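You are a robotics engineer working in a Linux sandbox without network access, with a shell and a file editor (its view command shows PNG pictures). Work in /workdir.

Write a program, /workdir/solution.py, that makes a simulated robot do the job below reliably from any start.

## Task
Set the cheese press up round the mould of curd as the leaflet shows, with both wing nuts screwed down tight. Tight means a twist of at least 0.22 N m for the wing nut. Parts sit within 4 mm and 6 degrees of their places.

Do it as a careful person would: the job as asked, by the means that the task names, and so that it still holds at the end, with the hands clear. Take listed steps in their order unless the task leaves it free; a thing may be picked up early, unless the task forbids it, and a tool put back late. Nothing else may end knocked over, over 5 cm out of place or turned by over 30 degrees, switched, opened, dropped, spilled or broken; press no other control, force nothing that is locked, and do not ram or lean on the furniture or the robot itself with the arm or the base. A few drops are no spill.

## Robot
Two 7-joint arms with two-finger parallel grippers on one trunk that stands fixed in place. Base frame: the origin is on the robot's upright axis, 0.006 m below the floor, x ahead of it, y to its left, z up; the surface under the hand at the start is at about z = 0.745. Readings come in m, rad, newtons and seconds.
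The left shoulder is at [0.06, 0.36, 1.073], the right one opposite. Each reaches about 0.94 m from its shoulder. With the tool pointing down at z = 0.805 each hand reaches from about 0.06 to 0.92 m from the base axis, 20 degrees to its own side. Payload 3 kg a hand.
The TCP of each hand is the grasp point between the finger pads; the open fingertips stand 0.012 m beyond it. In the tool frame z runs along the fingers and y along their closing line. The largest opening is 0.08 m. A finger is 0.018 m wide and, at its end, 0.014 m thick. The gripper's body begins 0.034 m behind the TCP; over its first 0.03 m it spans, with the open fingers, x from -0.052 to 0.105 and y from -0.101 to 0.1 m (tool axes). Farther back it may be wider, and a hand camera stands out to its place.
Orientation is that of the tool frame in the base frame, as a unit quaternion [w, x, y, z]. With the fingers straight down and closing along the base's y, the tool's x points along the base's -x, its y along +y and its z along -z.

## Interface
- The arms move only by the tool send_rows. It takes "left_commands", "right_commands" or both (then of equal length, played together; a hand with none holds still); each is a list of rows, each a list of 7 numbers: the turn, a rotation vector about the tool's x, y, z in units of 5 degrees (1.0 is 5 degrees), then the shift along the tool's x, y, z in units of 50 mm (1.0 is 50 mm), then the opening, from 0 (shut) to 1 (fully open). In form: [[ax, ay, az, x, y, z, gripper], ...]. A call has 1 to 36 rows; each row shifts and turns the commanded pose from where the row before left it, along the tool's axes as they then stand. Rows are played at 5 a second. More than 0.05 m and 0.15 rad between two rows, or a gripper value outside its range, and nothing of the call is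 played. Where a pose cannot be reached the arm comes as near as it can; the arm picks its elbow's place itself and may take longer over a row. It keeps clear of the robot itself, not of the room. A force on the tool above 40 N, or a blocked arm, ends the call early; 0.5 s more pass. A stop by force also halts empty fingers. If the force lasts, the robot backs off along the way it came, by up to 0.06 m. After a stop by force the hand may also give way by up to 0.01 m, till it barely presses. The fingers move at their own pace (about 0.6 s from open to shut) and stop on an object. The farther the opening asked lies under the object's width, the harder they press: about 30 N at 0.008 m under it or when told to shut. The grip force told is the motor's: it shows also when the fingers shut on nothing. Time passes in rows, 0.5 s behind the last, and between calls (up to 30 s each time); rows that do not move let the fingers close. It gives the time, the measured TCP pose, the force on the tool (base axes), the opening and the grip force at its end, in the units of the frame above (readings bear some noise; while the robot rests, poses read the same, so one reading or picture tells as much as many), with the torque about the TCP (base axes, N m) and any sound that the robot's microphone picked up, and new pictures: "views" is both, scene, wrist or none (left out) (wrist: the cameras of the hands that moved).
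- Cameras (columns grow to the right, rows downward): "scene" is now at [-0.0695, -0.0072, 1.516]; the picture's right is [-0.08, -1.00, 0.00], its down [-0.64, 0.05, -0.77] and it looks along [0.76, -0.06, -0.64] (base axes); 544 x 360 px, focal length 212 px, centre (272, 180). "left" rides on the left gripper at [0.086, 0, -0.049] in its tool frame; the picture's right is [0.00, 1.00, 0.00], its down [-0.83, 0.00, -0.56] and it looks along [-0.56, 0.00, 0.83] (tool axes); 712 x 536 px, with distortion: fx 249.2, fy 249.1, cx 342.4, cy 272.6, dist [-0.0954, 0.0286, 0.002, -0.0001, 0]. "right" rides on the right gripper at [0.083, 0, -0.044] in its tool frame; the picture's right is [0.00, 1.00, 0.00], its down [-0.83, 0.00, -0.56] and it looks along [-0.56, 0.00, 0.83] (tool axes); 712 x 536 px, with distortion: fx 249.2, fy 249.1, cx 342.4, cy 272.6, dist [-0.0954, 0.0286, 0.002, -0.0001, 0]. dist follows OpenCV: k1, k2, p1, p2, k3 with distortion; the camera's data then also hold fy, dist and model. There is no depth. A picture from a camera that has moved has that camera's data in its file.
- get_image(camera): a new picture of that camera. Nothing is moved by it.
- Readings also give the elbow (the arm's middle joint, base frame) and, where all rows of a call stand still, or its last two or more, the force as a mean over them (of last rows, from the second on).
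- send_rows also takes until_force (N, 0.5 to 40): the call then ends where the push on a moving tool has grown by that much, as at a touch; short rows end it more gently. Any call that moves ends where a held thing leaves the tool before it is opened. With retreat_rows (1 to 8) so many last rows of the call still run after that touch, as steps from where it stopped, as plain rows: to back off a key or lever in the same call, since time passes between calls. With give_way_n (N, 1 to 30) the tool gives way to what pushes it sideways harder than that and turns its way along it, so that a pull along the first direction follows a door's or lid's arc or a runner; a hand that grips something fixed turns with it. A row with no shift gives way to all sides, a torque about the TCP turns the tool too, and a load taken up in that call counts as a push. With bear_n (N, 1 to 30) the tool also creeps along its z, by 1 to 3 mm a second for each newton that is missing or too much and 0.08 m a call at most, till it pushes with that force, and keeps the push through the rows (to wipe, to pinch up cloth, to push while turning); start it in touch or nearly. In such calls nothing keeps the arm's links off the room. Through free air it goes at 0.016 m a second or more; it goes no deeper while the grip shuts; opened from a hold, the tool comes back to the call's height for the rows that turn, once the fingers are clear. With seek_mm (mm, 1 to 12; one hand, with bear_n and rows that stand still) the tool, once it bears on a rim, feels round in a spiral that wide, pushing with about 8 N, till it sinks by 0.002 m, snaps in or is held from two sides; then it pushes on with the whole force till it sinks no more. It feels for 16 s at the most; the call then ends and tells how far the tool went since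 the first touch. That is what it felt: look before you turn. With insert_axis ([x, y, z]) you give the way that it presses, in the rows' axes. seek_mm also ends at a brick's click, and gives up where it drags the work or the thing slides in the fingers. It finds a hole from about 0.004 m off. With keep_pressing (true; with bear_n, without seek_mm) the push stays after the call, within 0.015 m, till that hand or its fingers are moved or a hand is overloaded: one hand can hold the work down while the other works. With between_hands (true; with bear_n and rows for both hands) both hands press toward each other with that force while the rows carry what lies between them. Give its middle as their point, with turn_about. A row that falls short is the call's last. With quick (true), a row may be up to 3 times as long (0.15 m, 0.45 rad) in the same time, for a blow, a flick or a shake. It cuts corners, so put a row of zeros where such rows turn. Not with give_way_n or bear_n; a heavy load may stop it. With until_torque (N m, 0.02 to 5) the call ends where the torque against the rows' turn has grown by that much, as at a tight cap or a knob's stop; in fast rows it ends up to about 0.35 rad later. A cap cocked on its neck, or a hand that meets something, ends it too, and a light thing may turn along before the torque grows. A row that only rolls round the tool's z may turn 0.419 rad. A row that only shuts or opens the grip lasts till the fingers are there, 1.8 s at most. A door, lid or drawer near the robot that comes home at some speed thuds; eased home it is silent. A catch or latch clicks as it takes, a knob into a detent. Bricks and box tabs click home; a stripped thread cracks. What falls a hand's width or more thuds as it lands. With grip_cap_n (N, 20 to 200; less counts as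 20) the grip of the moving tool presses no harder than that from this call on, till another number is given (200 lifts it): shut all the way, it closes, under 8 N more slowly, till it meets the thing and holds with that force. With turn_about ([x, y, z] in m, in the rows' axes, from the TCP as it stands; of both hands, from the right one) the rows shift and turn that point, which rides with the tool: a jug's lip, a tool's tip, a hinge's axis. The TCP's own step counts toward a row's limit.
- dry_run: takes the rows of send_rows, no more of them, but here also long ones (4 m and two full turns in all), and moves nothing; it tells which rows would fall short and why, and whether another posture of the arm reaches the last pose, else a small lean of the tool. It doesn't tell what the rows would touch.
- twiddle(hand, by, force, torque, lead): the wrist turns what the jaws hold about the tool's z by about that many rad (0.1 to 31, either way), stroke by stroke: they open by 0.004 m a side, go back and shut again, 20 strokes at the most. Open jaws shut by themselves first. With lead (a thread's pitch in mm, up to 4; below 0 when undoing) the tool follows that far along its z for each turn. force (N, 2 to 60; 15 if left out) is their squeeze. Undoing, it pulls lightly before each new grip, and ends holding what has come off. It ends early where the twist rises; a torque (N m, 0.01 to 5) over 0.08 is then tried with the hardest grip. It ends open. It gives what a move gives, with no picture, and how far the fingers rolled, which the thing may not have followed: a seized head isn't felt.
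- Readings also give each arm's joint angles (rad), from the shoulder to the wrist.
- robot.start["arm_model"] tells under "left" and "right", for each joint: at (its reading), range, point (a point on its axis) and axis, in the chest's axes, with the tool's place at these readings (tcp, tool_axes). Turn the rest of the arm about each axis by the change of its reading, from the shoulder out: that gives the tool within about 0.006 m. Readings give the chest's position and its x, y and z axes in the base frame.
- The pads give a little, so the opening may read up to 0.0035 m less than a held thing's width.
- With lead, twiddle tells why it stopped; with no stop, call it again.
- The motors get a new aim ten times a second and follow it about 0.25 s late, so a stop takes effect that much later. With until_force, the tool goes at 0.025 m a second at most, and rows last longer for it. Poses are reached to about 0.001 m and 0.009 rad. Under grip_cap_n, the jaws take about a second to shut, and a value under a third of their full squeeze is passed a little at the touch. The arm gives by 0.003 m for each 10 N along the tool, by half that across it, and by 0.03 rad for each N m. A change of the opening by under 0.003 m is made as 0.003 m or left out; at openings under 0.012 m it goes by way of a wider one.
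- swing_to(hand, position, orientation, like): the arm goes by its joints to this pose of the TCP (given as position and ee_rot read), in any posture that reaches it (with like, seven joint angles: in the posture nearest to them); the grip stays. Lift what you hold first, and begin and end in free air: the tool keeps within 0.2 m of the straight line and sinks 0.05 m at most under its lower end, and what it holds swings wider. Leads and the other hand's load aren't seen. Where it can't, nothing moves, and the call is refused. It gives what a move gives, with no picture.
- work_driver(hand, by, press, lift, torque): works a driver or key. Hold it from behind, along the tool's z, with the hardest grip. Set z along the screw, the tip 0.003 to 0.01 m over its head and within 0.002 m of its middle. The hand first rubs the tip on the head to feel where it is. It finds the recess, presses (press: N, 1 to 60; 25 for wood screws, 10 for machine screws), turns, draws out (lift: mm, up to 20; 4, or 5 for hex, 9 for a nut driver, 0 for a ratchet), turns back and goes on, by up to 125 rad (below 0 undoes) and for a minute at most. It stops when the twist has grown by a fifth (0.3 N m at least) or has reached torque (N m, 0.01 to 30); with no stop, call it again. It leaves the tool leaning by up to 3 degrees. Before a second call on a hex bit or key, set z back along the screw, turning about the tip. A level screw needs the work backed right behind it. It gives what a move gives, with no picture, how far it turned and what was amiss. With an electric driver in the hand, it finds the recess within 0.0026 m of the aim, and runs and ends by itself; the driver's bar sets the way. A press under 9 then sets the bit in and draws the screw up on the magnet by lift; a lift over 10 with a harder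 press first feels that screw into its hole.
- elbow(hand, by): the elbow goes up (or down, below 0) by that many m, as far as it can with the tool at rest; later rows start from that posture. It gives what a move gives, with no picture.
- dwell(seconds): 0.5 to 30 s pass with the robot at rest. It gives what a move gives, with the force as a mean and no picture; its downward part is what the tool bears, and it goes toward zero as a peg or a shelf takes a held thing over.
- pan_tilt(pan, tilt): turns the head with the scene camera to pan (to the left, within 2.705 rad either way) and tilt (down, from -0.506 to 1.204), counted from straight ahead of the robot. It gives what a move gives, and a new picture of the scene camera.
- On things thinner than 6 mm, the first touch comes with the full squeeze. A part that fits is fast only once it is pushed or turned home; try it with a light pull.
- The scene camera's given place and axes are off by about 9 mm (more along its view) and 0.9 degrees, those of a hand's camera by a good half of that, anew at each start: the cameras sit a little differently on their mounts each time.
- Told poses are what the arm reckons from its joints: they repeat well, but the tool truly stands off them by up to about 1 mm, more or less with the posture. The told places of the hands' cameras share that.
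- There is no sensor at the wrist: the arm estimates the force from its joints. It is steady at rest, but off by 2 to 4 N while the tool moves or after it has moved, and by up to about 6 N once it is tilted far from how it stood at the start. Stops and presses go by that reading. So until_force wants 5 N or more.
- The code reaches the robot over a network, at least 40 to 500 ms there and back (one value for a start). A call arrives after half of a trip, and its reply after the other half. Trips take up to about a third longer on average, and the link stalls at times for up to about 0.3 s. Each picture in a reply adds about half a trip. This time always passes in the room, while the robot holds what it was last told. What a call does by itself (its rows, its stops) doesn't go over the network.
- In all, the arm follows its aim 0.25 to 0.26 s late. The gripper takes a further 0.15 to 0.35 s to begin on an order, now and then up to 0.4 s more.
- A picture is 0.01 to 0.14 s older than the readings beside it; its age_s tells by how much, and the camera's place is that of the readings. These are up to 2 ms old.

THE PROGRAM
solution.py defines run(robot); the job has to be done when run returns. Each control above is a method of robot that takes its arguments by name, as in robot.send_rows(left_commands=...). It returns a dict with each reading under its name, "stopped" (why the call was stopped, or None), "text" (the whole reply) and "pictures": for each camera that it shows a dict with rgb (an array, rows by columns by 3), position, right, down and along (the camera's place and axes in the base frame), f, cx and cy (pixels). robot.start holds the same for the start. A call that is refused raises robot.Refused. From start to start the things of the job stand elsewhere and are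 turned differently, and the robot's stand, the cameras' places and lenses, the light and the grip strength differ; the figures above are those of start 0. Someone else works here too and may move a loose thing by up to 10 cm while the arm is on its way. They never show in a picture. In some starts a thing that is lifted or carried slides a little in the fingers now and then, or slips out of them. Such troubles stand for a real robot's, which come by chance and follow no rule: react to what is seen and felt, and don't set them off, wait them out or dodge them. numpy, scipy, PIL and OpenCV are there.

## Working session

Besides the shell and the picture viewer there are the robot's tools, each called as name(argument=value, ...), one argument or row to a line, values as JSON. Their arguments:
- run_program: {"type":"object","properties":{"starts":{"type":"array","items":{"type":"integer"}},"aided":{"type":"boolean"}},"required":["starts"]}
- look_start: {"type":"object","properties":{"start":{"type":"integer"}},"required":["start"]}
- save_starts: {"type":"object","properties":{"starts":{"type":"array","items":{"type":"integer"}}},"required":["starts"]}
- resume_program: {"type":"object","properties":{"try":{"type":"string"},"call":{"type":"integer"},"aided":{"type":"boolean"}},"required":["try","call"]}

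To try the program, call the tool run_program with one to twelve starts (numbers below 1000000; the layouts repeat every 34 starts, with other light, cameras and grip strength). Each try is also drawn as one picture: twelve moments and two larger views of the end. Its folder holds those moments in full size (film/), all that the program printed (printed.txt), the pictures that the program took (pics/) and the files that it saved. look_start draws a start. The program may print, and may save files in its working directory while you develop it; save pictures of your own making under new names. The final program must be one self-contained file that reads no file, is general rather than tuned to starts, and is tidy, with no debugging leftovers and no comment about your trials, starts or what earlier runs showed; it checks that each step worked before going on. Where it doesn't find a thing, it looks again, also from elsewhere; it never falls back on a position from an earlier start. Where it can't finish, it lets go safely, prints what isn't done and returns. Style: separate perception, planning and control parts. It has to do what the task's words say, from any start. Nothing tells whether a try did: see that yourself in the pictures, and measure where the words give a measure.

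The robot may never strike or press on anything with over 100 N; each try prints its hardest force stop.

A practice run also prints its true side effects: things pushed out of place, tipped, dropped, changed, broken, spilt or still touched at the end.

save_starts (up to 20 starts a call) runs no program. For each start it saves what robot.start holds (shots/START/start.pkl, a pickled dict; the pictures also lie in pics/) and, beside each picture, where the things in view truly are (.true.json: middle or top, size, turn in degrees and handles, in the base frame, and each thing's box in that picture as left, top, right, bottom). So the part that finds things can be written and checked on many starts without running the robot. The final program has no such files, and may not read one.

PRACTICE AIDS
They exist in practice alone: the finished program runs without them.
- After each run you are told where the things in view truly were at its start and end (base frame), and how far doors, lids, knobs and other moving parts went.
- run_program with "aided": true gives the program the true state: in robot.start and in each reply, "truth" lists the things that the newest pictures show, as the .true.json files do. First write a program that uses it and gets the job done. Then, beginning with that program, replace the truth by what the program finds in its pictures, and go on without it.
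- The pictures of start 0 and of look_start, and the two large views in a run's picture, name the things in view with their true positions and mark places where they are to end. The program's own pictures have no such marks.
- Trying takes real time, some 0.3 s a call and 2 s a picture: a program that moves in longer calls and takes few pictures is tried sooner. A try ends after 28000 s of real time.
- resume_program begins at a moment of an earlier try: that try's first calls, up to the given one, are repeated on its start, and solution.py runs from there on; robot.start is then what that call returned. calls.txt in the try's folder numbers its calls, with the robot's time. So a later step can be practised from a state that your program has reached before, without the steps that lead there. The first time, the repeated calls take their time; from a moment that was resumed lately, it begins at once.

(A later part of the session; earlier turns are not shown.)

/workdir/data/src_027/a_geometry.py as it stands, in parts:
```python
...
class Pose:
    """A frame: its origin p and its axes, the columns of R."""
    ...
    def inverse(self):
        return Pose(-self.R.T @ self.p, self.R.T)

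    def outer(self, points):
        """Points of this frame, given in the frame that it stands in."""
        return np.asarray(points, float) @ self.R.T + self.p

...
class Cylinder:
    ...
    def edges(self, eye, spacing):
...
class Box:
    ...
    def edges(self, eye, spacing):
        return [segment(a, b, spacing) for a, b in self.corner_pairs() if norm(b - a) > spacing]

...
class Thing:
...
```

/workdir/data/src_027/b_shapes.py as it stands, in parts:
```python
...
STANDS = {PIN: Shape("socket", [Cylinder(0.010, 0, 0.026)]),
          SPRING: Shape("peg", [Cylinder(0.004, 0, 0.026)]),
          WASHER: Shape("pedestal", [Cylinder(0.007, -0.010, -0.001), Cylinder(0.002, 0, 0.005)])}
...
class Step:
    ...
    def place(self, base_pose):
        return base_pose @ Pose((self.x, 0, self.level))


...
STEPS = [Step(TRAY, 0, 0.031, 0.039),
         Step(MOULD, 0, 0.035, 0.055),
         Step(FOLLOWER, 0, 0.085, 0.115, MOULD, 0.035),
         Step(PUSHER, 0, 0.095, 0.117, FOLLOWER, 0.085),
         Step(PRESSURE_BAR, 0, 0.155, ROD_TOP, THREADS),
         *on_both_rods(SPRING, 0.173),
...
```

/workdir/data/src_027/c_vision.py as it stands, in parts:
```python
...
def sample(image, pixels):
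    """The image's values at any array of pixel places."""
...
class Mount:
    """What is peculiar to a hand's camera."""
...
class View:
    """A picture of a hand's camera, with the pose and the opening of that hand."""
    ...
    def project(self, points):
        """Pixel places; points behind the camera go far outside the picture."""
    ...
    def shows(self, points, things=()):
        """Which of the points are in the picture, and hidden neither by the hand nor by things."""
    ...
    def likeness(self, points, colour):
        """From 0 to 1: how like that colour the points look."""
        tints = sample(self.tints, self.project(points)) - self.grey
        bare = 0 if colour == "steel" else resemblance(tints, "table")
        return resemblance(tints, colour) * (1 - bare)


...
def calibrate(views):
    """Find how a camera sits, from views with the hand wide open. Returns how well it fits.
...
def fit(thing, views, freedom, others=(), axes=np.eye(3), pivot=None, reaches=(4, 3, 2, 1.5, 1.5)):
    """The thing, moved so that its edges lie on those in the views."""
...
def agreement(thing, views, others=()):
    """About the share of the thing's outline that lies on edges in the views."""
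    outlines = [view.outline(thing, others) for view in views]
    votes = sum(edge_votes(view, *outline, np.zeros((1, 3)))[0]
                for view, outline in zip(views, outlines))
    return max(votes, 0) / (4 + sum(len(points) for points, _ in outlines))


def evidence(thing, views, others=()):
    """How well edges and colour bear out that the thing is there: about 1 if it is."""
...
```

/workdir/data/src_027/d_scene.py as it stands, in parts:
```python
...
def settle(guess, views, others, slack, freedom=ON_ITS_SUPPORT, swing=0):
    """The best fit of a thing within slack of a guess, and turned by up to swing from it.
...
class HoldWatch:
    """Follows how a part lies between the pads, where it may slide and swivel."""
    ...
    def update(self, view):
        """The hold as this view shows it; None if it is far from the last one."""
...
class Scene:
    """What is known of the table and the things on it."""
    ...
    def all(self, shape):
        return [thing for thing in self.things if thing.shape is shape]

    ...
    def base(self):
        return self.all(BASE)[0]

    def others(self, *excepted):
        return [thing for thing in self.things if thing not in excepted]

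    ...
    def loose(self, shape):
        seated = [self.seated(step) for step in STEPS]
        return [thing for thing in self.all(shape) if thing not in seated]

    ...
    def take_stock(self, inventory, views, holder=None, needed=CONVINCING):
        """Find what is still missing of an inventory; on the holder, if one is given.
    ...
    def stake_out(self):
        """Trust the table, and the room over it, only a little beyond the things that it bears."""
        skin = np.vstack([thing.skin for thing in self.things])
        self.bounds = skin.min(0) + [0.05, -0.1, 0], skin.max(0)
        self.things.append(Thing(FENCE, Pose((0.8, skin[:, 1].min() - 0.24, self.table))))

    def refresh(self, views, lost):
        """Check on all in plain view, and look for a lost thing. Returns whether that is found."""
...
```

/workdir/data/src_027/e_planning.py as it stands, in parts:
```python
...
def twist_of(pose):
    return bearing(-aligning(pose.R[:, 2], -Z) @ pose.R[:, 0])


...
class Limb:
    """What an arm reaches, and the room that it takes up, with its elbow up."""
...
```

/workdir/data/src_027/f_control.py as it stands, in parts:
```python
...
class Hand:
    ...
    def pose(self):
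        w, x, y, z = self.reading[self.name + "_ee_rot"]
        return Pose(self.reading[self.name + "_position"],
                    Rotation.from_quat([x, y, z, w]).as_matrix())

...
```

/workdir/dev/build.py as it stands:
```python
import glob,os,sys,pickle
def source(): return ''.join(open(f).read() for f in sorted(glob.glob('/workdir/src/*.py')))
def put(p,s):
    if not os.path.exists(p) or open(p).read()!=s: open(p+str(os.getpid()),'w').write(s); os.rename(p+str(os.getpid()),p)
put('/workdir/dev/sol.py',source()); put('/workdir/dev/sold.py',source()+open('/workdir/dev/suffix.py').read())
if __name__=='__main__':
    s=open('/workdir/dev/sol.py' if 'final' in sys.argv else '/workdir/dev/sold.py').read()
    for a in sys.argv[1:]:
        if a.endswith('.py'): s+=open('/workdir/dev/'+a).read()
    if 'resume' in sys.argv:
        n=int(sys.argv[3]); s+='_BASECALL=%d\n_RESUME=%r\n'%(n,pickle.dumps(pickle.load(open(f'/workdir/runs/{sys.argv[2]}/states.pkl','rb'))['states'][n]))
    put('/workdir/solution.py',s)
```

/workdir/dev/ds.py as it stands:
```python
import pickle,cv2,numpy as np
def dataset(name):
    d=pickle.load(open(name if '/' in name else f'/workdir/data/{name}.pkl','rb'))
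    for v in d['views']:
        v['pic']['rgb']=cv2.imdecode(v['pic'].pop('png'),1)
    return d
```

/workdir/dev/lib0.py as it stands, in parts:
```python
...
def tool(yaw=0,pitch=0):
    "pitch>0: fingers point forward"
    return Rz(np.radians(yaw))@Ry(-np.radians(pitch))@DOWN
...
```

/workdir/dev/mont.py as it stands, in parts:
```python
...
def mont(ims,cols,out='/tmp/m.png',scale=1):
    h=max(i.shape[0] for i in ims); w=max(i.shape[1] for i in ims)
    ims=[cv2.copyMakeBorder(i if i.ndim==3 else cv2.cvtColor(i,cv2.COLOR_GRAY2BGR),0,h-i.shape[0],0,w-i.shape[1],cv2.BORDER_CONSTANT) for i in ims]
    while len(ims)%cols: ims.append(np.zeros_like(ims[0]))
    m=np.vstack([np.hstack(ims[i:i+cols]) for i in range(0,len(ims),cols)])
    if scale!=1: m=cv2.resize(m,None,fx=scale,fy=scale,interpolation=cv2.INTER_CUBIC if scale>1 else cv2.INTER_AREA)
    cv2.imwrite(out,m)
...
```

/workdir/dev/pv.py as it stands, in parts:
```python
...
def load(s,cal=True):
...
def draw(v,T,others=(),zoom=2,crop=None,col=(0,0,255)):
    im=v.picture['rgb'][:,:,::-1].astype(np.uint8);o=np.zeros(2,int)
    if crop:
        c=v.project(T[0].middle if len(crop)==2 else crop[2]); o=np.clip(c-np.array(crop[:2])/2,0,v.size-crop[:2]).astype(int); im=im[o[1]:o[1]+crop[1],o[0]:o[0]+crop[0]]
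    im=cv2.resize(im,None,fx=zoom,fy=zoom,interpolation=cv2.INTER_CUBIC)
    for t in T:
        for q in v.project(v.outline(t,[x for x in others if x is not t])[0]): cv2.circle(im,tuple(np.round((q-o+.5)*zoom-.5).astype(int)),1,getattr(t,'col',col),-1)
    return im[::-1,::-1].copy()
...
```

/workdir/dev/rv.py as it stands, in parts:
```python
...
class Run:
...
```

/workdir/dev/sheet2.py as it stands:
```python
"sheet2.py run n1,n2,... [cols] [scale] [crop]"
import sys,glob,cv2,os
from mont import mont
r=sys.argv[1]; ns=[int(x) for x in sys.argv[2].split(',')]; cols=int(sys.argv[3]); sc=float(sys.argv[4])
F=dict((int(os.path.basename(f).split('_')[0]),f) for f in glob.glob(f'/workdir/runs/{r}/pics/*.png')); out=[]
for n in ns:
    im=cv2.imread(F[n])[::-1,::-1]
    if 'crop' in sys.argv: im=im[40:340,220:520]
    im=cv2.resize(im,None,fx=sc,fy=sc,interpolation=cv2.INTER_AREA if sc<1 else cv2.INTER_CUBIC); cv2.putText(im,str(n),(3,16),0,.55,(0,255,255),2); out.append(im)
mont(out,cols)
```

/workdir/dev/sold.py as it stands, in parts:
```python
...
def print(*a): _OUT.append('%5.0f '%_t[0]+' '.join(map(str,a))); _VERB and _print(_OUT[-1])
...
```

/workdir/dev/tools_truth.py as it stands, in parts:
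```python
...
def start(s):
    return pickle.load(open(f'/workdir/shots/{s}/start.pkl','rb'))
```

View /tmp/m.png

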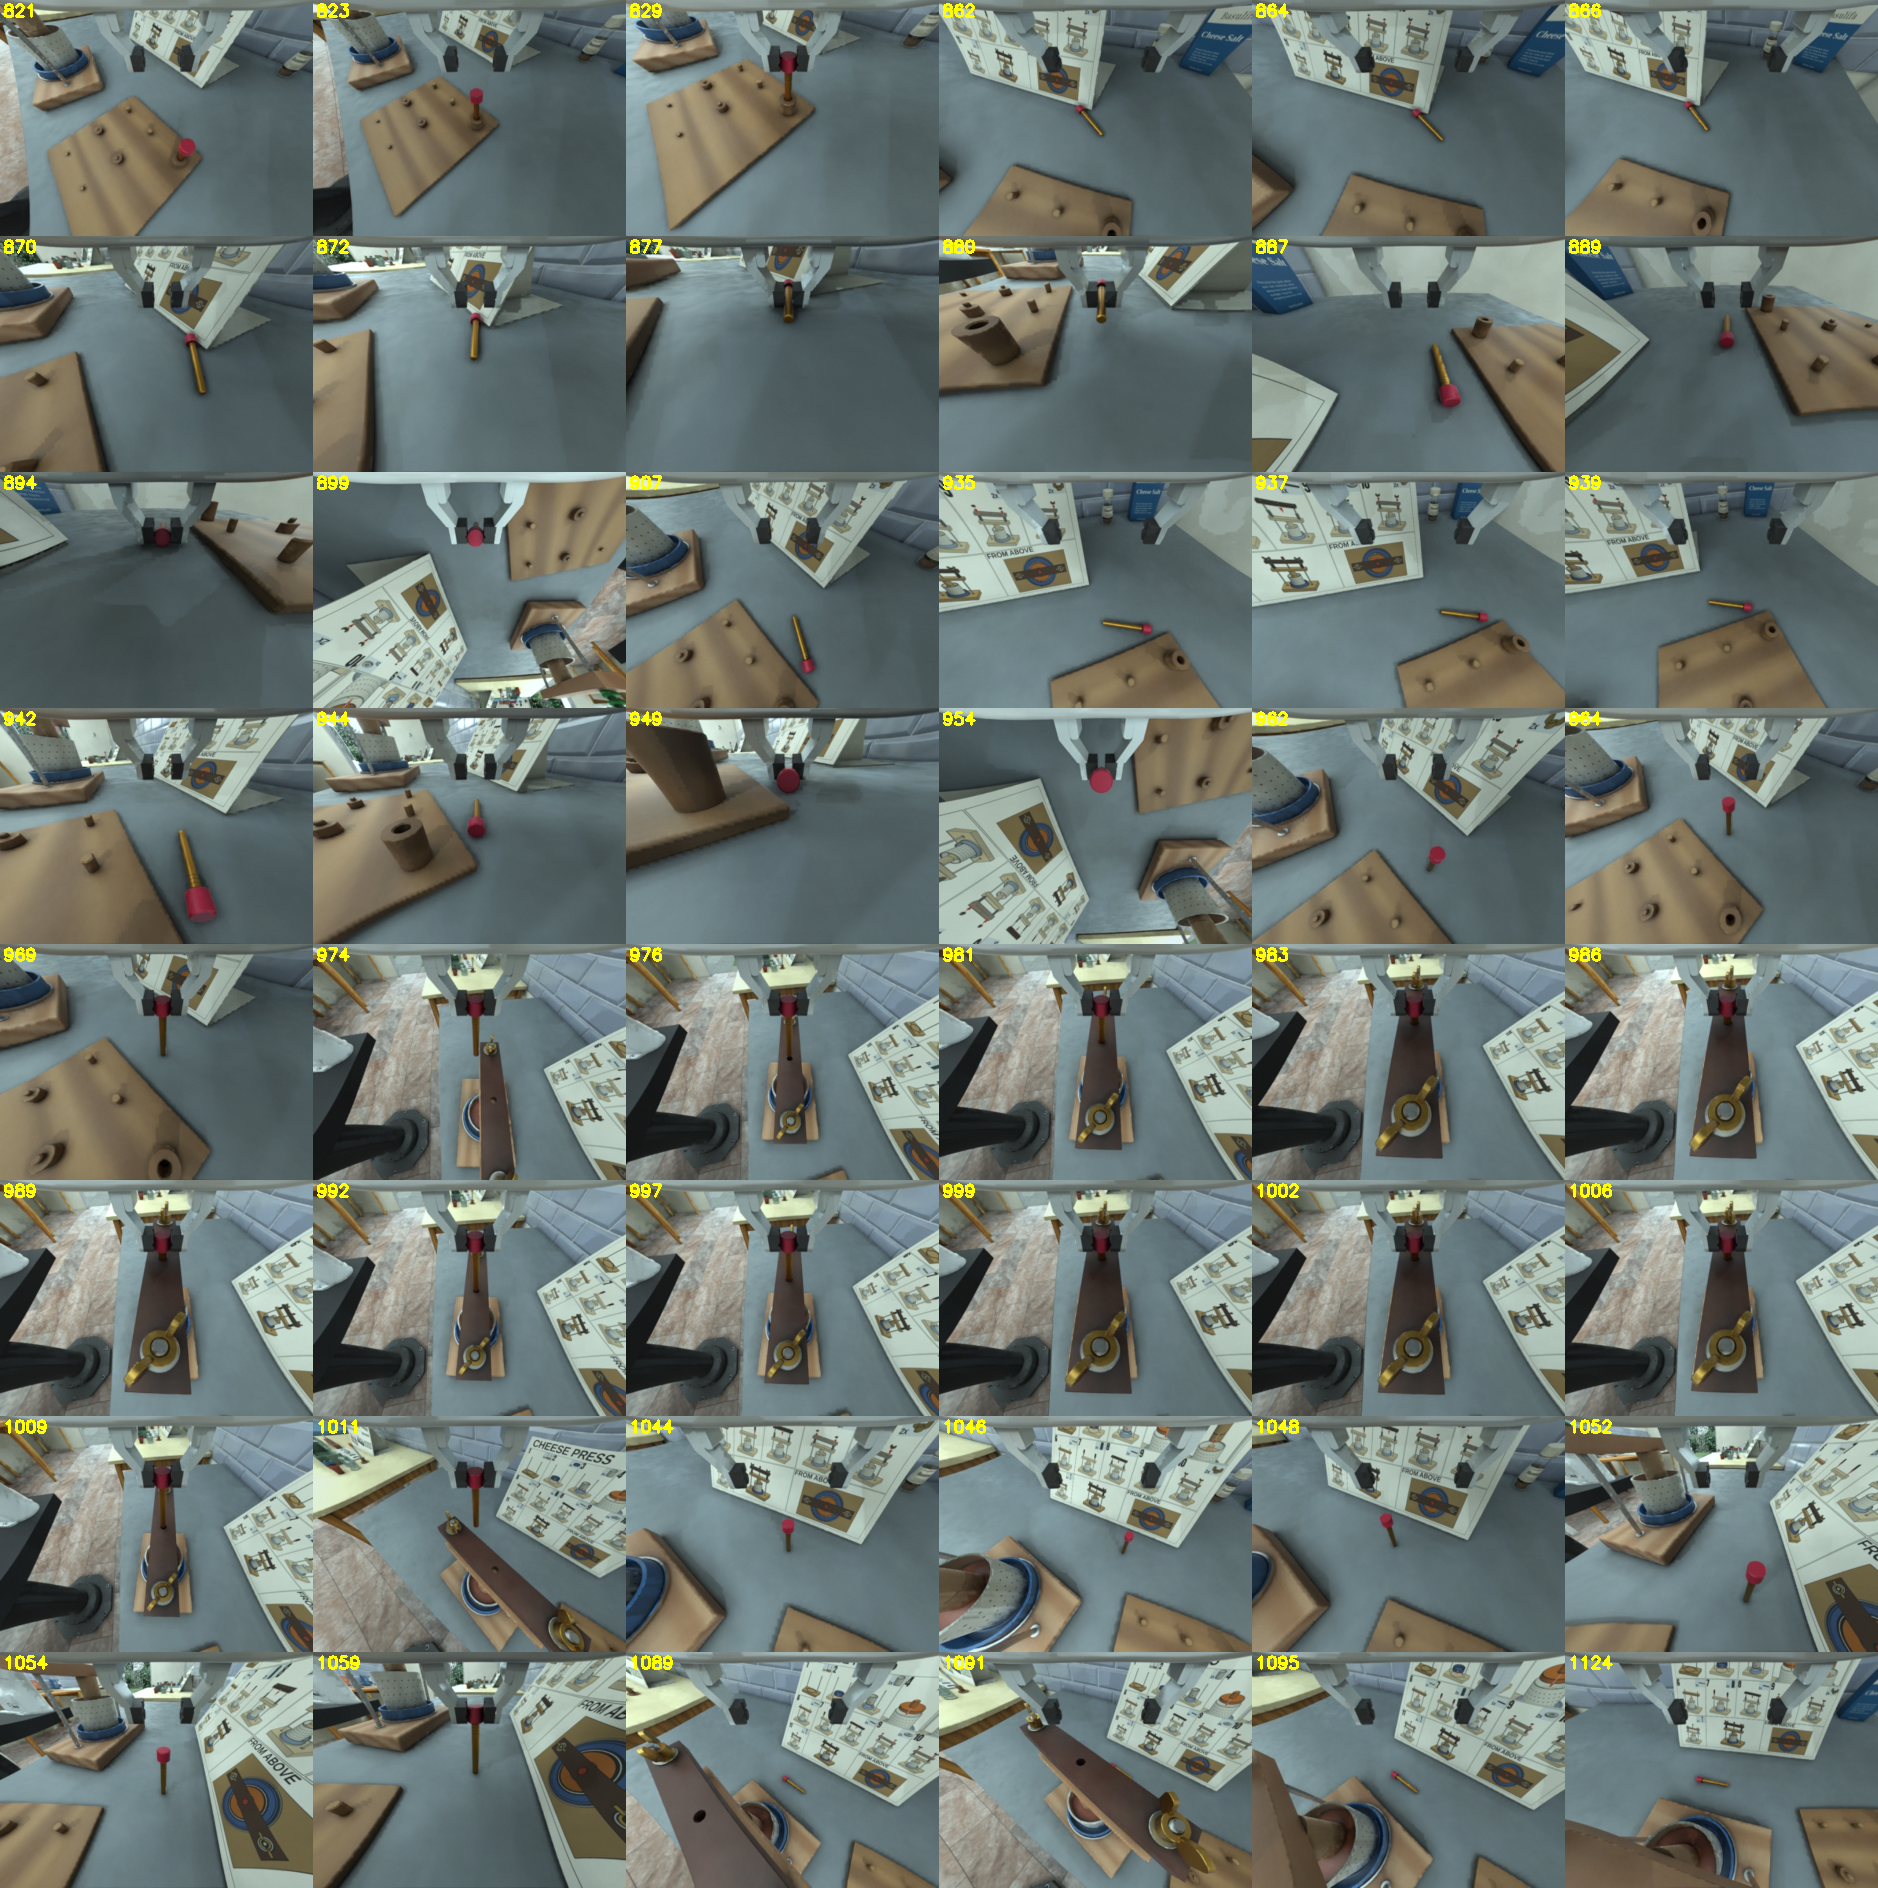

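save_starts(
  starts=[384,391],
)

```text
shots/384: start.pkl, pics/000_scene.true.json, pics/000_right.true.json, pics/000_left.true.json
shots/391: start.pkl, pics/000_scene.true.json, pics/000_right.true.json, pics/000_left.true.json
```

```bash
cd /workdir/dev; cat pv.py mont.py; python sheet2.py 029_start391 074,082,116,118,122,126,156,158,160,164,194,196,198,202,204,209 4 0.6
```

```text
import build, sol as S, numpy as np, pickle, time, sys, cv2
from ds import dataset; from cam import qmat; from mont import mont
np.set_printoptions(precision=2,suppress=True,linewidth=200)
SH={s.name:s for s in vars(S).values() if isinstance(s,S.Shape)}; SH['cheese press base']=S.BASE
def things(T): return [S.Thing(SH[t['name']],S.standing([*t['centre'][:2],t['foot_top_z'][0]],t['yaw'])) for t in T if t['name'] in SH]
def load(s,cal=True):
    d=dataset(f'a{s}'); M={h:S.Mount(S.Pose()) for h in ('left','right')}; V=[]
    for v in d['views'][1:]:
        h=v['cam'];st=v['state']; x=S.View(v['pic'],M[h],S.Pose(st[h+'_position'],qmat(st[h+'_ee_rot'])),.08); x.tag=v['tag'];x.h=h;V.append(x)
    if cal:
        E=pickle.load(open('cal.pkl','rb'))
        for h in M: M[h].error=S.Pose(*E[s,h])
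    for h in M: M[h].grey=S.commonest_tint([v for v in V if v.h==h and v.tag=='survey'])
    return V,M,things(d['truth'])
def draw(v,T,others=(),zoom=2,crop=None,col=(0,0,255)):
    im=v.picture['rgb'][:,:,::-1].astype(np.uint8);o=np.zeros(2,int)
    if crop:
        c=v.project(T[0].middle if len(crop)==2 else crop[2]); o=np.clip(c-np.array(crop[:2])/2,0,v.size-crop[:2]).astype(int); im=im[o[1]:o[1]+crop[1],o[0]:o[0]+crop[0]]
    im=cv2.resize(im,None,fx=zoom,fy=zoom,interpolation=cv2.INTER_CUBIC)
    for t in T:
        for q in v.project(v.outline(t,[x for x in others if x is not t])[0]): cv2.circle(im,tuple(np.round((q-o+.5)*zoom-.5).astype(int)),1,getattr(t,'col',col),-1)
    return im[::-1,::-1].copy()
if __name__=='__main__':
    O=pickle.load(open('mounts.pkl','rb'));E={}
    for s in range(12):
        V,M,T=load(s,False)
        for h in M:
            t0=time.time();q=S.calibrate([v for v in V if v.h==h and v.tag=='survey']);e=M[h].error;o=O[s,h];E[s,h]=(e.p,e.R)
            print(s,h[0],'%.2f'%q,(e.p-o[3:])*1000,np.degrees(S.rotvec(e.R)-o[:3]),'%.1fs'%(time.time()-t0),end=' | ' if h=='left' else '\n')
    pickle.dump(E,open('cal.pkl','wb'))
import sys,cv2,numpy as np
def mont(ims,cols,out='/tmp/m.png',scale=1):
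    h=max(i.shape[0] for i in ims); w=max(i.shape[1] for i in ims)
    ims=[cv2.copyMakeBorder(i if i.ndim==3 else cv2.cvtColor(i,cv2.COLOR_GRAY2BGR),0,h-i.shape[0],0,w-i.shape[1],cv2.BORDER_CONSTANT) for i in ims]
    while len(ims)%cols: ims.append(np.zeros_like(ims[0]))
    m=np.vstack([np.hstack(ims[i:i+cols]) for i in range(0,len(ims),cols)])
    if scale!=1: m=cv2.resize(m,None,fx=scale,fy=scale,interpolation=cv2.INTER_CUBIC if scale>1 else cv2.INTER_AREA)
    cv2.imwrite(out,m)
if __name__=='__main__':
    out=sys.argv[1]; cols=int(sys.argv[2]); sc=float(sys.argv[3])
    ims=[]
    for f in sys.argv[4:]:
        im=cv2.imread(f)
        if im.shape[0]==536: im=im[::-1,::-1].copy()[70:]
        cv2.putText(im,f.split('/')[-1],(3,14),0,0.5,(0,255,255),1); ims.append(im)
    mont(ims,cols,out,sc)
```

View /tmp/m.png

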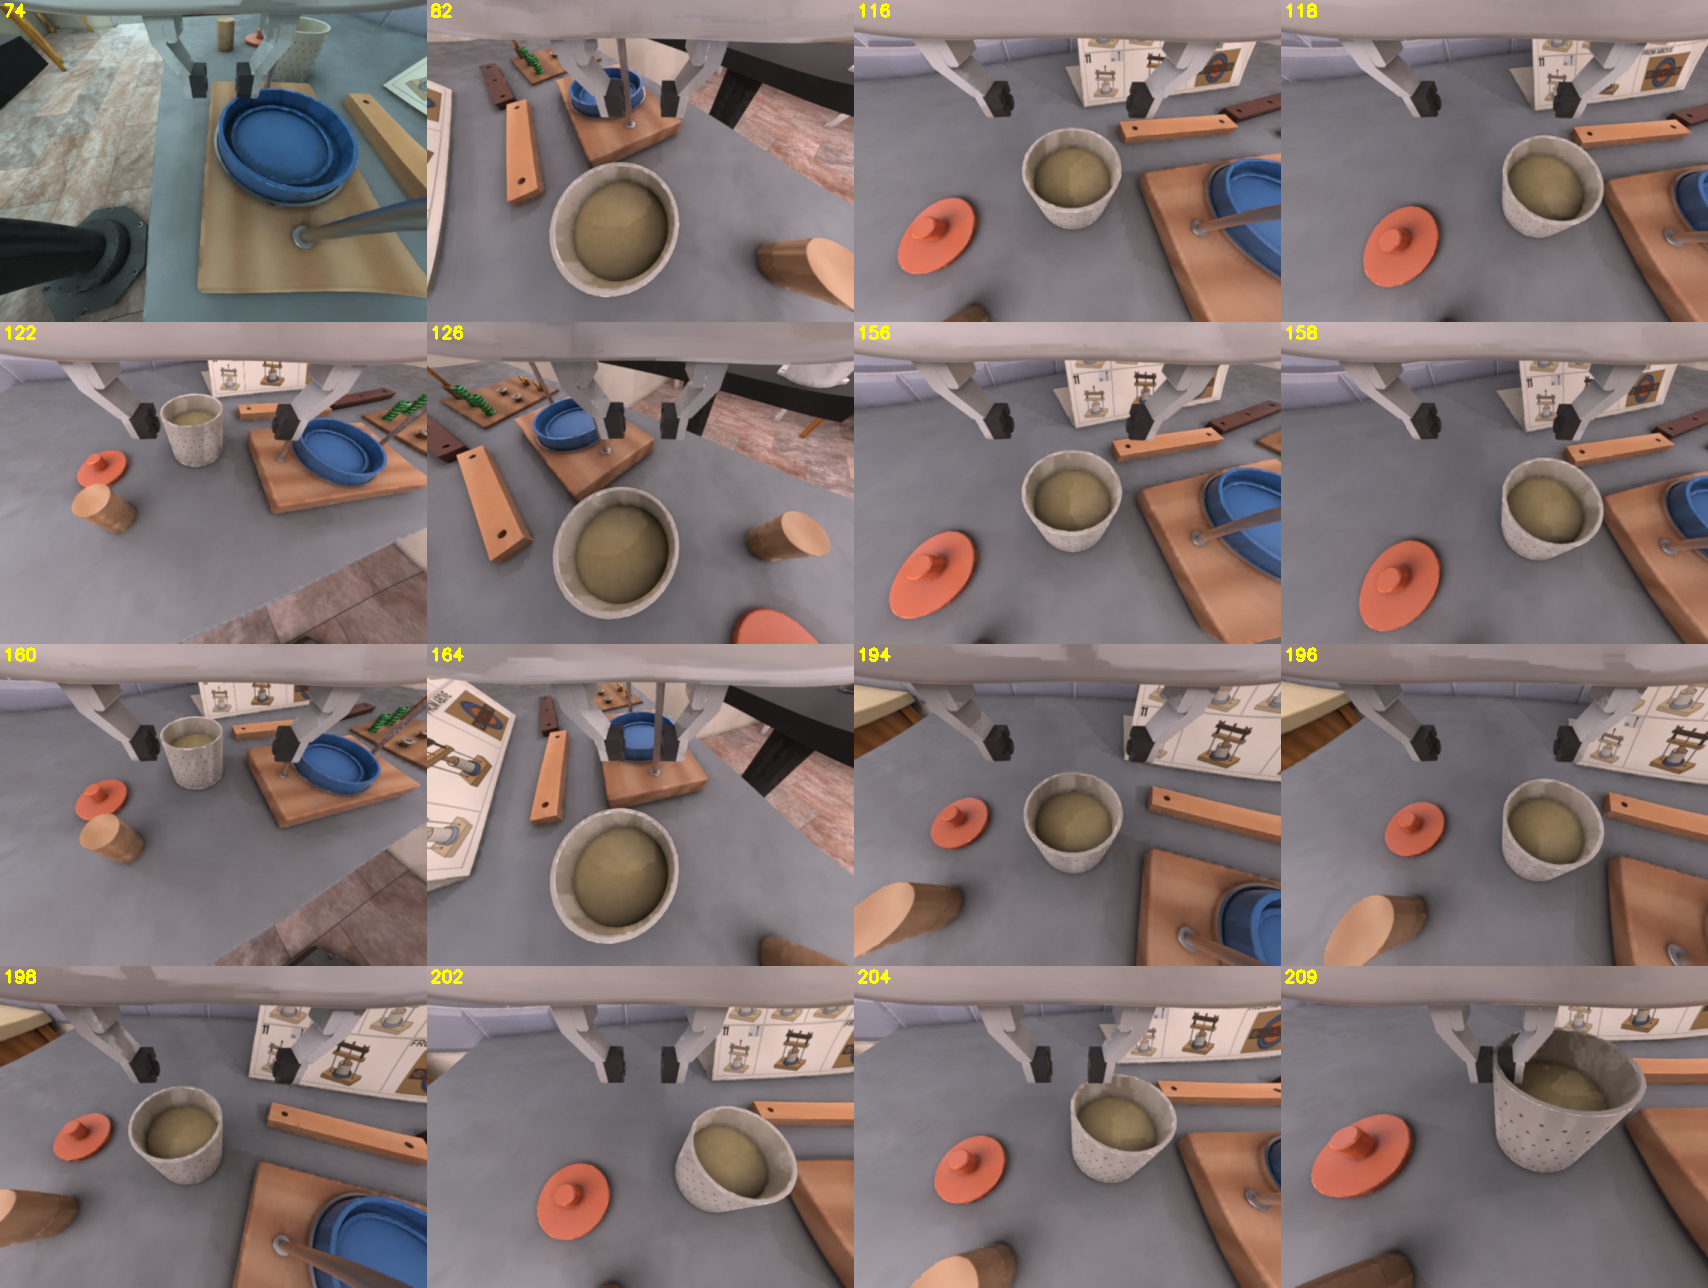

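```bash
cd /workdir/dev; cat > cr.py <<'E'
"C=Clean('029_start391'); C.view(n,gap); offline access to the pictures of a clean run (needs save_starts)"
import build, sol as S, numpy as np, pickle, glob, cv2, json, os
from mont import mont
from pv import draw
np.set_printoptions(precision=4,suppress=True,linewidth=200)
class Clean:
    def __init__(s,r):
        s.dir=f'/workdir/runs/{r}'; s.start=pickle.load(open(f'/workdir/shots/{r.split("start")[1]}/start.pkl','rb'))
        s.F={int(os.path.basename(f).split('_')[0]):f for f in glob.glob(s.dir+'/pics/*.png')}; s.F.pop(0)
        s.M={}; s.place={}
        for h in ('left','right'):
            w,x,y,z=s.start[h+'_ee_rot']; tool=S.Pose(s.start[h+'_position'],S.Rotation.from_quat([x,y,z,w]).as_matrix())
            s.M[h]=S.Mount(S.Pose()); v=S.View(s.start['pictures'][h],s.M[h],tool,.08); s.M[h].place=tool.inverse()@v.told
        c=s.dir+'/cal.pkl'; N=sorted(s.F)
        if os.path.exists(c): D=pickle.load(open(c,'rb'))
        else:
            V=[s.view(n) for n in N[:13]]
            for h in s.M: print(S.calibrate([v for v in V[:10] if v.h==h]))
            sc=S.Scene(.74); print(sc.take_stock(S.LARGE_THINGS,V[:10],None,.75),sc.take_stock(S.FITTINGS,V[10:],sc.all(S.BOARD)[0],.75)); sc.stake_out()
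            D=dict(M={h:(m.error.p,m.error.R,m.grey) for h,m in s.M.items()},table=sc.table,bounds=sc.bounds,things=[(t.shape.name,t.pose.p,t.pose.R) for t in sc.things]); pickle.dump(D,open(c,'wb'))
        for h,(p,R,g) in D['M'].items(): s.M[h].error=S.Pose(p,R); s.M[h].grey=g
        s.D=D
        chest=S.Pose(s.start["chest position"],np.array(s.start["chest axes"]).T)
        s.limbs=[S.Limb(sd,chest.outer(s.start["arm_model"][h]["point"][0])) for h,sd in (('left',1),('right',-1))]
    def scene(s,done=0):
        SH={x.name:x for x in [*vars(S).values(),*S.STANDS.values()] if isinstance(x,S.Shape)}
        sc=S.Scene(s.D['table']); sc.bounds=s.D['bounds']; sc.things=[S.Thing(SH[n],S.Pose(p,R)) for n,p,R in s.D['things']]
        for st in S.STEPS[:done]: min(sc.loose(st.shape),key=lambda t:t.pose.p[1]).pose=st.place(sc.base.pose)
        return sc
    def view(s,n,gap=.08):
        f=s.F[n]; p=json.load(open(f[:-4]+'.json')); p['rgb']=cv2.imread(f)[:,:,::-1].copy(); h=f.split('_')[-1][:-4]
        v=S.View(p,s.M[h],None,gap); v.h=h; v.n=n; return v
E
python - <<'E'
from cr import *
C=Clean('029_start391'); sc=C.scene(1); m=sc.all(S.MOULD)[0]; o=sc.others(m)
print(sc.table,sc.base.pose.p,sc.base.pose.yaw)
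for n in (82,126,164,202,204,116):
    v=C.view(n,.024); t=S.fit(S.settle(m,[v],o,.014),[v],S.ON_ITS_SUPPORT,o)
    core=t.core[v.shows(t.core,o)]; tints=S.sample(v.tints,v.project(core))-v.grey
    print(n,t.pose.p-m.pose.p,'ev %.2f ag %.2f like %.2f'%(S.evidence(t,[v],o),S.agreement(t,[v],o),v.likeness(core,'cream').mean()),np.percentile(tints,[20,50,80],axis=0).round(2).tolist())
for n in (823,829,964,969,974,976,981,983,986,989,992,997,999,1002,1006,1009,1011,1054,1059):
    T=C.view(n).hand.pose; print(n,T.p-sc.table*S.Z,T.R[:,2],'%.0f'%S.twist_of(T))
for n in sorted(C.F):
    if n>1085:
        v=C.view(n); T=v.hand.pose
        if v.h=='right': print(n,T.p-sc.table*S.Z,'%.0f'%S.twist_of(T))
E
```

```text
0.710929236663772
0.6328061135060958
[] []
0.7414232237514595 [ 0.6733 -0.0551  0.7414] -103.93177052276411
82 [-0.0009  0.0005  0.    ] ev 0.40 ag 0.76 like 0.12 [[-0.68, 0.1, 0.27], [-0.36, 0.11, 0.29], [-0.12, 0.12, 0.31]]
126 [-0.0011  0.001   0.    ] ev 0.27 ag 0.70 like 0.09 [[-0.73, 0.1, 0.27], [-0.42, 0.11, 0.29], [-0.2, 0.12, 0.31]]
164 [-0.001   0.0001  0.    ] ev 0.37 ag 0.71 like 0.11 [[-0.7, 0.1, 0.27], [-0.35, 0.11, 0.29], [-0.13, 0.12, 0.31]]
202 [-0.      0.0008  0.    ] ev 0.84 ag 0.70 like 0.46 [[-0.28, 0.06, 0.07], [-0.0, 0.09, 0.18], [0.27, 0.12, 0.31]]
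204 [-0.0003 -0.0011  0.    ] ev 0.86 ag 0.72 like 0.44 [[-0.36, 0.06, 0.07], [-0.05, 0.08, 0.16], [0.27, 0.12, 0.31]]
116 [-0.0001 -0.0007  0.    ] ev 0.90 ag 0.78 like 0.33 [[-0.41, 0.06, 0.08], [-0.14, 0.11, 0.28], [0.2, 0.12, 0.3]]
823 [ 0.7162 -0.4442  0.1325] [ 0.0032  0.0062 -1.    ] 45
829 [ 0.7174 -0.4448  0.088 ] [ 0.003  -0.0037 -1.    ] 45
964 [ 0.7982 -0.3591  0.1248] [-0.0017  0.0051 -1.    ] 45
969 [ 0.7992 -0.359   0.0799] [-0.0023  0.0049 -1.    ] 45
974 [0.6647 0.0072 0.3349] [-0.0046 -0.0004 -1.    ] 76
976 [ 0.6723 -0.0569  0.3191] [ 0.0031  0.0022 -1.    ] 75
981 [ 0.6724 -0.0571  0.2805] [ 0.0029  0.0014 -1.    ] 76
983 [ 0.673  -0.0571  0.2517] [ 0.0028  0.0015 -1.    ] 76
986 [ 0.6726 -0.0569  0.2516] [ 0.0034  0.0015 -1.    ] 76
989 [ 0.673  -0.0572  0.2519] [-0.0052  0.0018 -1.    ] 76
992 [ 0.6724 -0.0576  0.3092] [ 0.003   0.0017 -1.    ] 76
997 [ 0.6726 -0.0573  0.2847] [-0.0015  0.0004 -1.    ] 76
999 [ 0.6725 -0.0571  0.2517] [-0.0015  0.0001 -1.    ] 76
1002 [ 0.6725 -0.0568  0.2516] [-0.0013  0.0003 -1.    ] 76
1006 [ 0.6723 -0.0574  0.2515] [-0.001   0.0003 -1.    ] 76
1009 [ 0.6715 -0.0574  0.3094] [ 0.0043  0.0045 -1.    ] 76
1011 [ 0.7107 -0.0035  0.3194] [ 0.0005 -0.0006 -1.    ] 32
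1054 [ 0.8399 -0.2417  0.1249] [ 0.0009  0.2648 -0.9643] 90
1059 [ 0.841  -0.2424  0.0802] [ 0.0028  0.264  -0.9645] 90
1087 [ 0.6598 -0.0404  0.3386] 70
1089 [ 0.779  -0.0802  0.2626] 27
1091 [ 0.7111 -0.0598  0.2639] 28
1095 [ 0.8146 -0.1065  0.2048] 27
1112 [ 0.5712 -0.3699  0.3381] 0
1114 [ 0.7216 -0.3319  0.3291] -20
1116 [ 0.6708 -0.25    0.3294] 110
1118 [ 0.6923 -0.1298  0.328 ] 25
1120 [ 0.6014 -0.0499  0.3394] 70
1124 [ 0.7984 -0.1109  0.2047] -0
1126 [ 0.7773 -0.0626  0.2052] 0
1128 [ 0.8173 -0.1509  0.204 ] -0
1145 [ 0.6241 -0.3417  0.3379] 0
1147 [ 0.7725 -0.3007  0.3292] -20
1149 [ 0.7231 -0.2211  0.3285] 110
1151 [ 0.7424 -0.1008  0.3289] 25
1153 [ 0.653  -0.0202  0.3396] 70
1156 [ 0.8014 -0.1221  0.2036] 36
1158 [ 0.7812 -0.0785  0.3045] 36
1160 [ 0.8177 -0.1601  0.2064] 36
1176 [ 0.5851 -0.3864  0.3375] -0
1178 [ 0.7345 -0.3463  0.33  ] -20
1180 [ 0.6842 -0.2664  0.3286] 110
1182 [ 0.7059 -0.1463  0.3279] 24
1184 [ 0.6154 -0.0656  0.339 ] 70
1201 [ 0.6047 -0.3293  0.3378] 0
1203 [ 0.7547 -0.2919  0.3288] -20
1205 [ 0.7051 -0.2108  0.3288] 110
1207 [ 0.7264 -0.0898  0.3285] 25
1209 [ 0.6357 -0.0107  0.3385] 70
1211 [ 0.7965 -0.1165  0.2049] 7
1213 [ 0.8019 -0.0638  0.2048] 7
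1216 [ 0.8227 -0.1528  0.2052] 7
1232 [ 0.606  -0.3896  0.3386] -0
1234 [ 0.7558 -0.3488  0.3285] -20
1236 [ 0.7047 -0.2699  0.3295] 110
1238 [ 0.7255 -0.1492  0.3286] 25
1240 [ 0.6347 -0.07    0.3386] 70
1242 [ 0.8001 -0.1242  0.2057] 38
1244 [ 0.7322 -0.1161  0.2058] 38
1248 [ 0.8184 -0.1633  0.1448] 38
```

```bash
cd /workdir/dev; python - <<'E'
from cr import *
C=Clean('029_start391'); sc=C.scene(12); pin=sc.all(S.PIN)[0]; o=sc.others(pin)
pin.pose=S.Pose((.799,-.359,sc.table)); V=[C.view(n,.034) for n in (962,964)]
pin.pose=S.fit(S.settle(pin,V,o,.014),V,S.ABOUT_LEVEL,o).pose; print(pin.pose.p)
v=C.view(969,.015); w=S.HoldWatch(S.PIN,v.hand.pose.inverse()@pin.pose,v); ims=[draw(v,[S.Thing(w.portrait,v.hand.pose@w.hold)],zoom=3,crop=(100,180))]
print(len(w.portrait.edges[0]))
for n in (974,976,981,983,992,1011):
    v=C.view(n,.015); h=w.hold; r=w.update(v); T=v.hand.pose
    print(n,(w.hold.p-h.p)*1000,'%.2f > %.2f'%(S.agreement(S.Thing(w.portrait,T@h),[v]),S.agreement(S.Thing(w.portrait,T@w.hold),[v])))
    ims.append(draw(v,[S.Thing(w.portrait,T@w.hold)],zoom=3,crop=(100,180)))
mont(ims,7)
E
```

```text
[ 0.7994 -0.359   0.7412]
422
974 [0. 0. 0.] 0.75 > 0.75
976 [-0.  0.  0.] 0.61 > 0.61
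981 [-0.  0.  0.] 0.58 > 0.58
983 [0. 0. 0.] 0.34 > 0.34
992 [0. 0. 0.] 0.67 > 0.67
1011 [0. 0. 0.] 0.74 > 0.74
```

View /tmp/m.png

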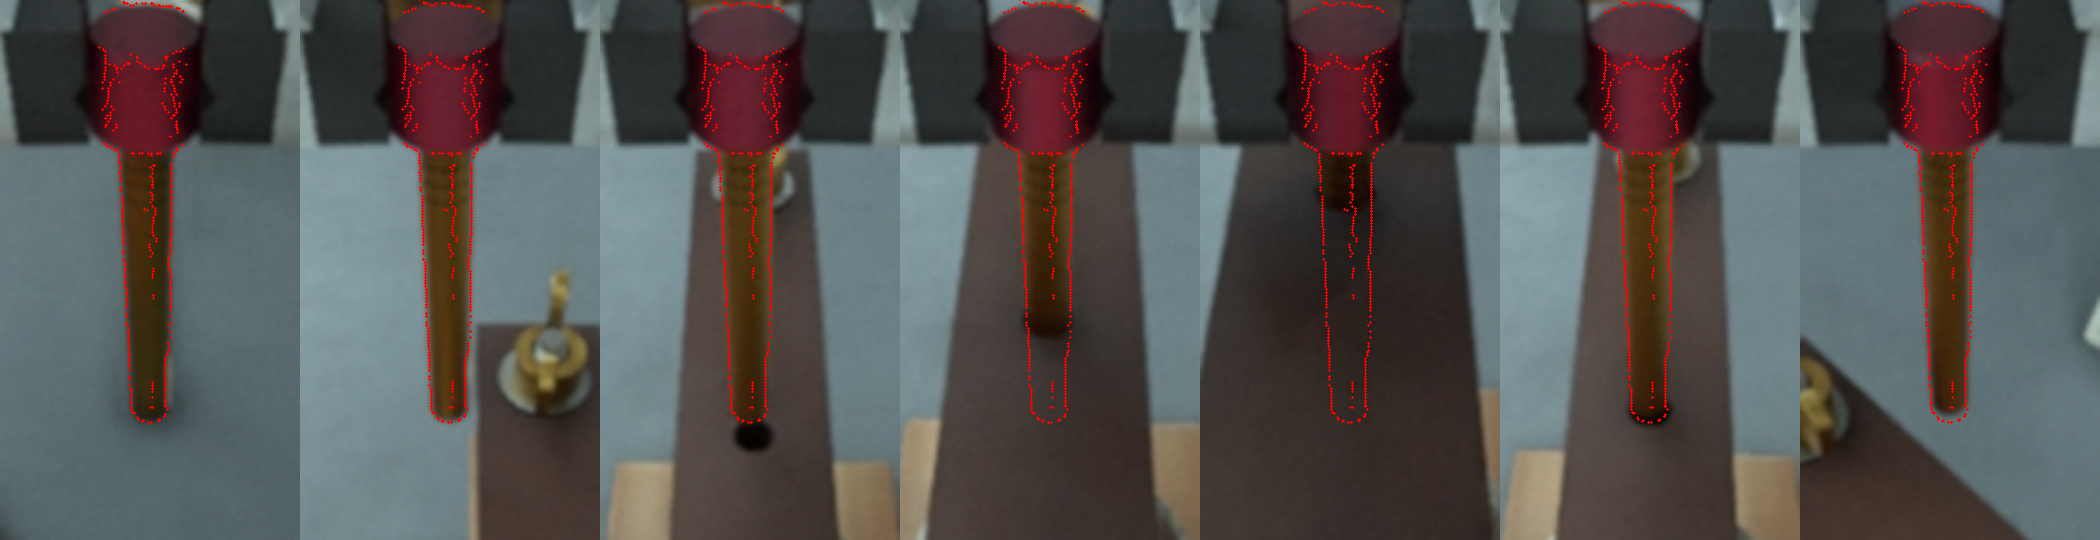

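```bash
cd /workdir/dev; python - <<'E'
from cr import *
C=Clean('029_start391'); sc=C.scene(12); pin=sc.all(S.PIN)[0]
for n in (587,590,615,617,644,646,671,673,692,694,705,744,746,800,802):
    T=C.view(n).hand.pose; print(n,T.p-sc.table*S.Z,T.R[:,2])
for a,b in ((838,858),(838,866),(912,932),(912,939),(1020,1040),(1020,1048),(1067,1087),(1067,1095),(1100,1120),(1100,1128),(1133,1153),(1133,1160),(1165,1184)):
    V=[C.view(n) for n in sorted(C.F) if a<=n<=b]
    r=sc.refresh(V,pin); B=sc.base.pose; print(a,b,r,B.p-sc.table*S.Z,'%.1f %.1f'%(B.yaw,B.tilt),pin.pose.p,'%.0f'%pin.pose.tilt, sc.all(S.LEAFLET)[0].pose.p)
E
```

```text
587 [0.6833 0.0935 0.2875] [-0.      0.0007 -1.    ]
590 [0.6937 0.0297 0.2729] [ 0.0022 -0.0021 -1.    ]
615 [ 0.6599 -0.0763  0.2864] [ 0.0037  0.0055 -1.    ]
617 [ 0.6529 -0.1396  0.272 ] [-0.0054  0.0043 -1.    ]
644 [0.6849 0.0945 0.293 ] [-0.0081  0.0088 -0.9999]
646 [0.6933 0.0314 0.2791] [ 0.0029  0.0039 -1.    ]
671 [ 0.6424 -0.076   0.2943] [-0.0005  0.0012 -1.    ]
673 [ 0.6516 -0.1403  0.2782] [ 0.      0.0006 -1.    ]
692 [ 0.7035 -0.0334  0.3139] [-0.0057  0.0007 -1.    ]
694 [0.6956 0.0281 0.3001] [-0.001   0.0003 -1.    ]
705 [0.6945 0.0294 0.2985] [-0.0043 -0.0117 -0.9999]
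744 [ 0.6417 -0.0781  0.3141] [ 0.0011  0.0014 -1.    ]
746 [ 0.6515 -0.1399  0.2994] [-0.0056  0.004  -1.    ]
800 [0.7061 0.0917 0.3064] [-0.0047 -0.0029 -1.    ]
802 [0.6946 0.027  0.2927] [ 0.0062  0.0036 -1.    ]
838 858 True [ 0.6734 -0.0568  0.    ] -104.8 0.0 [ 0.8452 -0.4053  0.7468] 90 [ 1.023  -0.1758  0.7414]
838 866 True [ 0.6734 -0.0568  0.    ] -104.7 0.0 [ 0.8445 -0.4084  0.7463] 88 [ 1.023  -0.1758  0.7414]
912 932 True [ 0.6733 -0.0573 -0.    ] -105.0 0.0 [ 0.8091 -0.3697  0.7496] 87 [ 1.023  -0.1758  0.7414]
912 939 True [ 0.6732 -0.0573 -0.    ] -105.0 0.0 [ 0.8119 -0.3725  0.7455] 88 [ 1.023  -0.1758  0.7414]
1020 1040 True [ 0.6733 -0.0569  0.    ] -104.8 0.0 [ 0.8417 -0.2389  0.7414] 0 [ 1.023  -0.1758  0.7414]
1020 1048 True [ 0.6736 -0.0574  0.    ] -104.9 0.0 [ 0.8409 -0.2402  0.7414] 0 [ 1.023  -0.1758  0.7414]
1067 1087 True [ 0.6733 -0.0572  0.    ] -104.8 0.0 [ 0.8186 -0.1131  0.7451] 87 [ 1.023  -0.1758  0.7414]
1067 1095 True [ 0.6739 -0.0572  0.    ] -104.7 0.0 [ 0.8196 -0.1128  0.7449] 86 [ 1.023  -0.1758  0.7414]
1100 1120 True [ 0.6732 -0.0565  0.    ] -104.8 0.0 [ 0.8178 -0.1125  0.7461] 87 [ 1.023  -0.1758  0.7414]
1100 1128 True [ 0.674  -0.0576  0.    ] -104.7 0.0 [ 0.82   -0.1131  0.7454] 87 [ 1.023  -0.1758  0.7414]
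1133 1153 True [ 0.6738 -0.0571  0.    ] -104.6 0.0 [ 0.8184 -0.1118  0.7465] 88 [ 1.023  -0.1758  0.7414]
1133 1160 True [ 0.6737 -0.0575  0.    ] -104.7 0.0 [ 0.8196 -0.112   0.7457] 88 [ 1.023  -0.1758  0.7414]
1165 1184 True [ 0.6731 -0.0564  0.    ] -104.9 0.0 [ 0.8194 -0.1127  0.7448] 87 [ 1.023  -0.1758  0.7414]
```

```bash
cd /workdir/dev; grep -A22 "install gauge" ../runs/026_start7/log.txt | cut -c1-170; python - <<'E'
from rv import *
R=Run('026_start7'); T=R.scene(R.n-1).table
for i in range(R.n-8,R.n): v=R.view(i); print(i,(v.hand.pose.p-T*S.Z)*1000)
E
grep -n "" ../runs/029_start391/calls.txt | sed -n '895,965p' | awk '{printf "%s %s %s | ", $1,$2,$4}'; diff ../runs/029_start391/solution.py ../solution.py && echo same
```

```text
 1651 == install gauge pin 0 call 651
 1651  take R (0.0, 0.0) 0.075 0 tilt 0>0 lean 0 cost 0.0 twist 30
 1666   measure gauge pin [174] (-0.1 -0.3 0.0) 0.0° ev 1.15  TRUEERR (0.5 0.3 1.2) yaw 0.0 tilt 0
 1668   measure gauge pin [175] (-0.6 -0.5 0.0) -0.0° ev 1.41  TRUEERR (-0.1 -0.2 1.2) yaw 0.0 tilt 0
 1673   homed (0.1 -0.2 0.2) [0.16 0.28 0.11]
 1675   shut 0.0152 27.7
 1675   hold [176] (0.0 0.0 0.0) -0.0° ag 0.76>0.76  TRUEERR (0.5 -0.5 1.2) yaw 0.0 tilt 1
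 1687   hold [177] (-0.0 0.0 -0.0) -0.0° ag 0.53>0.53  TRUEERR (0.1 0.2 0.8) yaw 0.0 tilt 0
 1689   hold [178] (-0.0 0.0 0.0) -0.0° ag 0.45>0.45  TRUEERR (0.1 -0.2 1.2) yaw 0.0 tilt 0
 1689   measure press base [177, 178] (0.8 -0.9 0.0) 0.1° ev 1.16  TRUEERR (0.5 -0.1 1.2) yaw -0.2 tilt 0
 1693   homed (0.1 0.1 -0.3) [-0.06  0.45 -0.1 ]
 1695   hold [179] (0.0 0.0 0.0) 0.0° ag 0.55>0.55  TRUEERR (-0.6 -0.1 1.3) yaw 0.0 tilt 1
 1695   entered True (-0.7 -0.2 -9.1) lean 0.5
 1700   lowered True (-1.3 -0.2 0.5)
 1703   measure gauge pin [180] (0.0 -0.9 0.0) -0.0° ev 1.30  TRUEERR (0.1 -0.8 1.1) yaw 0.0 tilt 0
 1703 The press is set up, and both wing nuts are tight.
 1709 real 3754 s, cpu 210 s
173 [697.68  25.44 293.13]
174 [ 705.17 -434.38  148.13]
175 [ 665.01 -486.65  133.15]
176 [ 665.5  -487.49   88.18]
177 [666.12   7.13 342.78]
178 [672.04 -59.21 327.16]
179 [672.1  -60.1  300.26]
180 [671.5  -59.9  309.86]
895:895 2214.7 send_rows | 896:896 2214.8 get_image | 897:897 2215.8 send_rows | 898:898 2218.4 send_rows | 899:899 2219.6 send_rows | 900:900 2221.2 send_rows | 901:901 2227.4 send_rows | 902:902 2228.8 send_rows | 903:903 2231.7 send_rows | 904:904 2231.8 get_image | 905:905 2233.1 send_rows | 906:906 2233.2 get_image | 907:907 2235.9 send_rows | 908:908 2236.9 send_rows | 909:909 2237.8 send_rows | 910:910 2239.2 send_rows | 911:911 2239.3 get_image | 912:912 2241.4 send_rows | 913:913 2244.7 send_rows | 914:914 2247.1 send_rows | 915:915 2248.5 send_rows | 916:916 2248.6 get_image | 917:917 2250.2 send_rows | 918:918 2250.3 get_image | 919:919 2252.3 send_rows | 920:920 2253.1 send_rows | 921:921 2254.0 send_rows | 922:922 2256.0 send_rows | 923:923 2256.1 get_image | 924:924 2259.3 send_rows | 925:925 2259.4 get_image | 926:926 2260.3 send_rows | 927:927 2261.7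 send_rows | 928:928 2261.8 get_image | 929:929 2262.7 send_rows | 930:930 2264.1 send_rows | 931:931 2264.2 get_image | 932:932 2265.1 send_rows | 933:933 2268.5 send_rows | 934:934 2268.6 get_image | 935:935 2269.7 send_rows | 936:936 2270.5 send_rows | 937:937 2271.8 send_rows | 938:938 2273.8 send_rows | 939:939 2273.9 get_image | 940:940 2277.6 send_rows | 941:941 2277.6 get_image | 942:942 2278.6 send_rows | 943:943 2280.0 send_rows | 944:944 2280.1 get_image | 945:945 2281.0 send_rows | 946:946 2282.4 send_rows | 947:947 2282.5 get_image | 948:948 2283.4 send_rows | 949:949 2286.8 send_rows | 950:950 2286.9 get_image | 951:951 2288.9 send_rows | 952:952 2289.0 get_image | 953:953 2297.8 send_rows | 954:954 2302.1 send_rows | 955:955 2308.1 send_rows | 956:956 2309.4 send_rows | 957:957 2311.0 send_rows | 958:958 2314.0 send_rows | 959:959 2317.0 send_rows | 960:960 2319.0 send_rows | 961:961 2319.0 get_image | 962:962 2320.9 send_rows | 963:963 2321.0 get_image | 964:964 2325.2 send_rows | 965:965 2325.3 get_image | same
```

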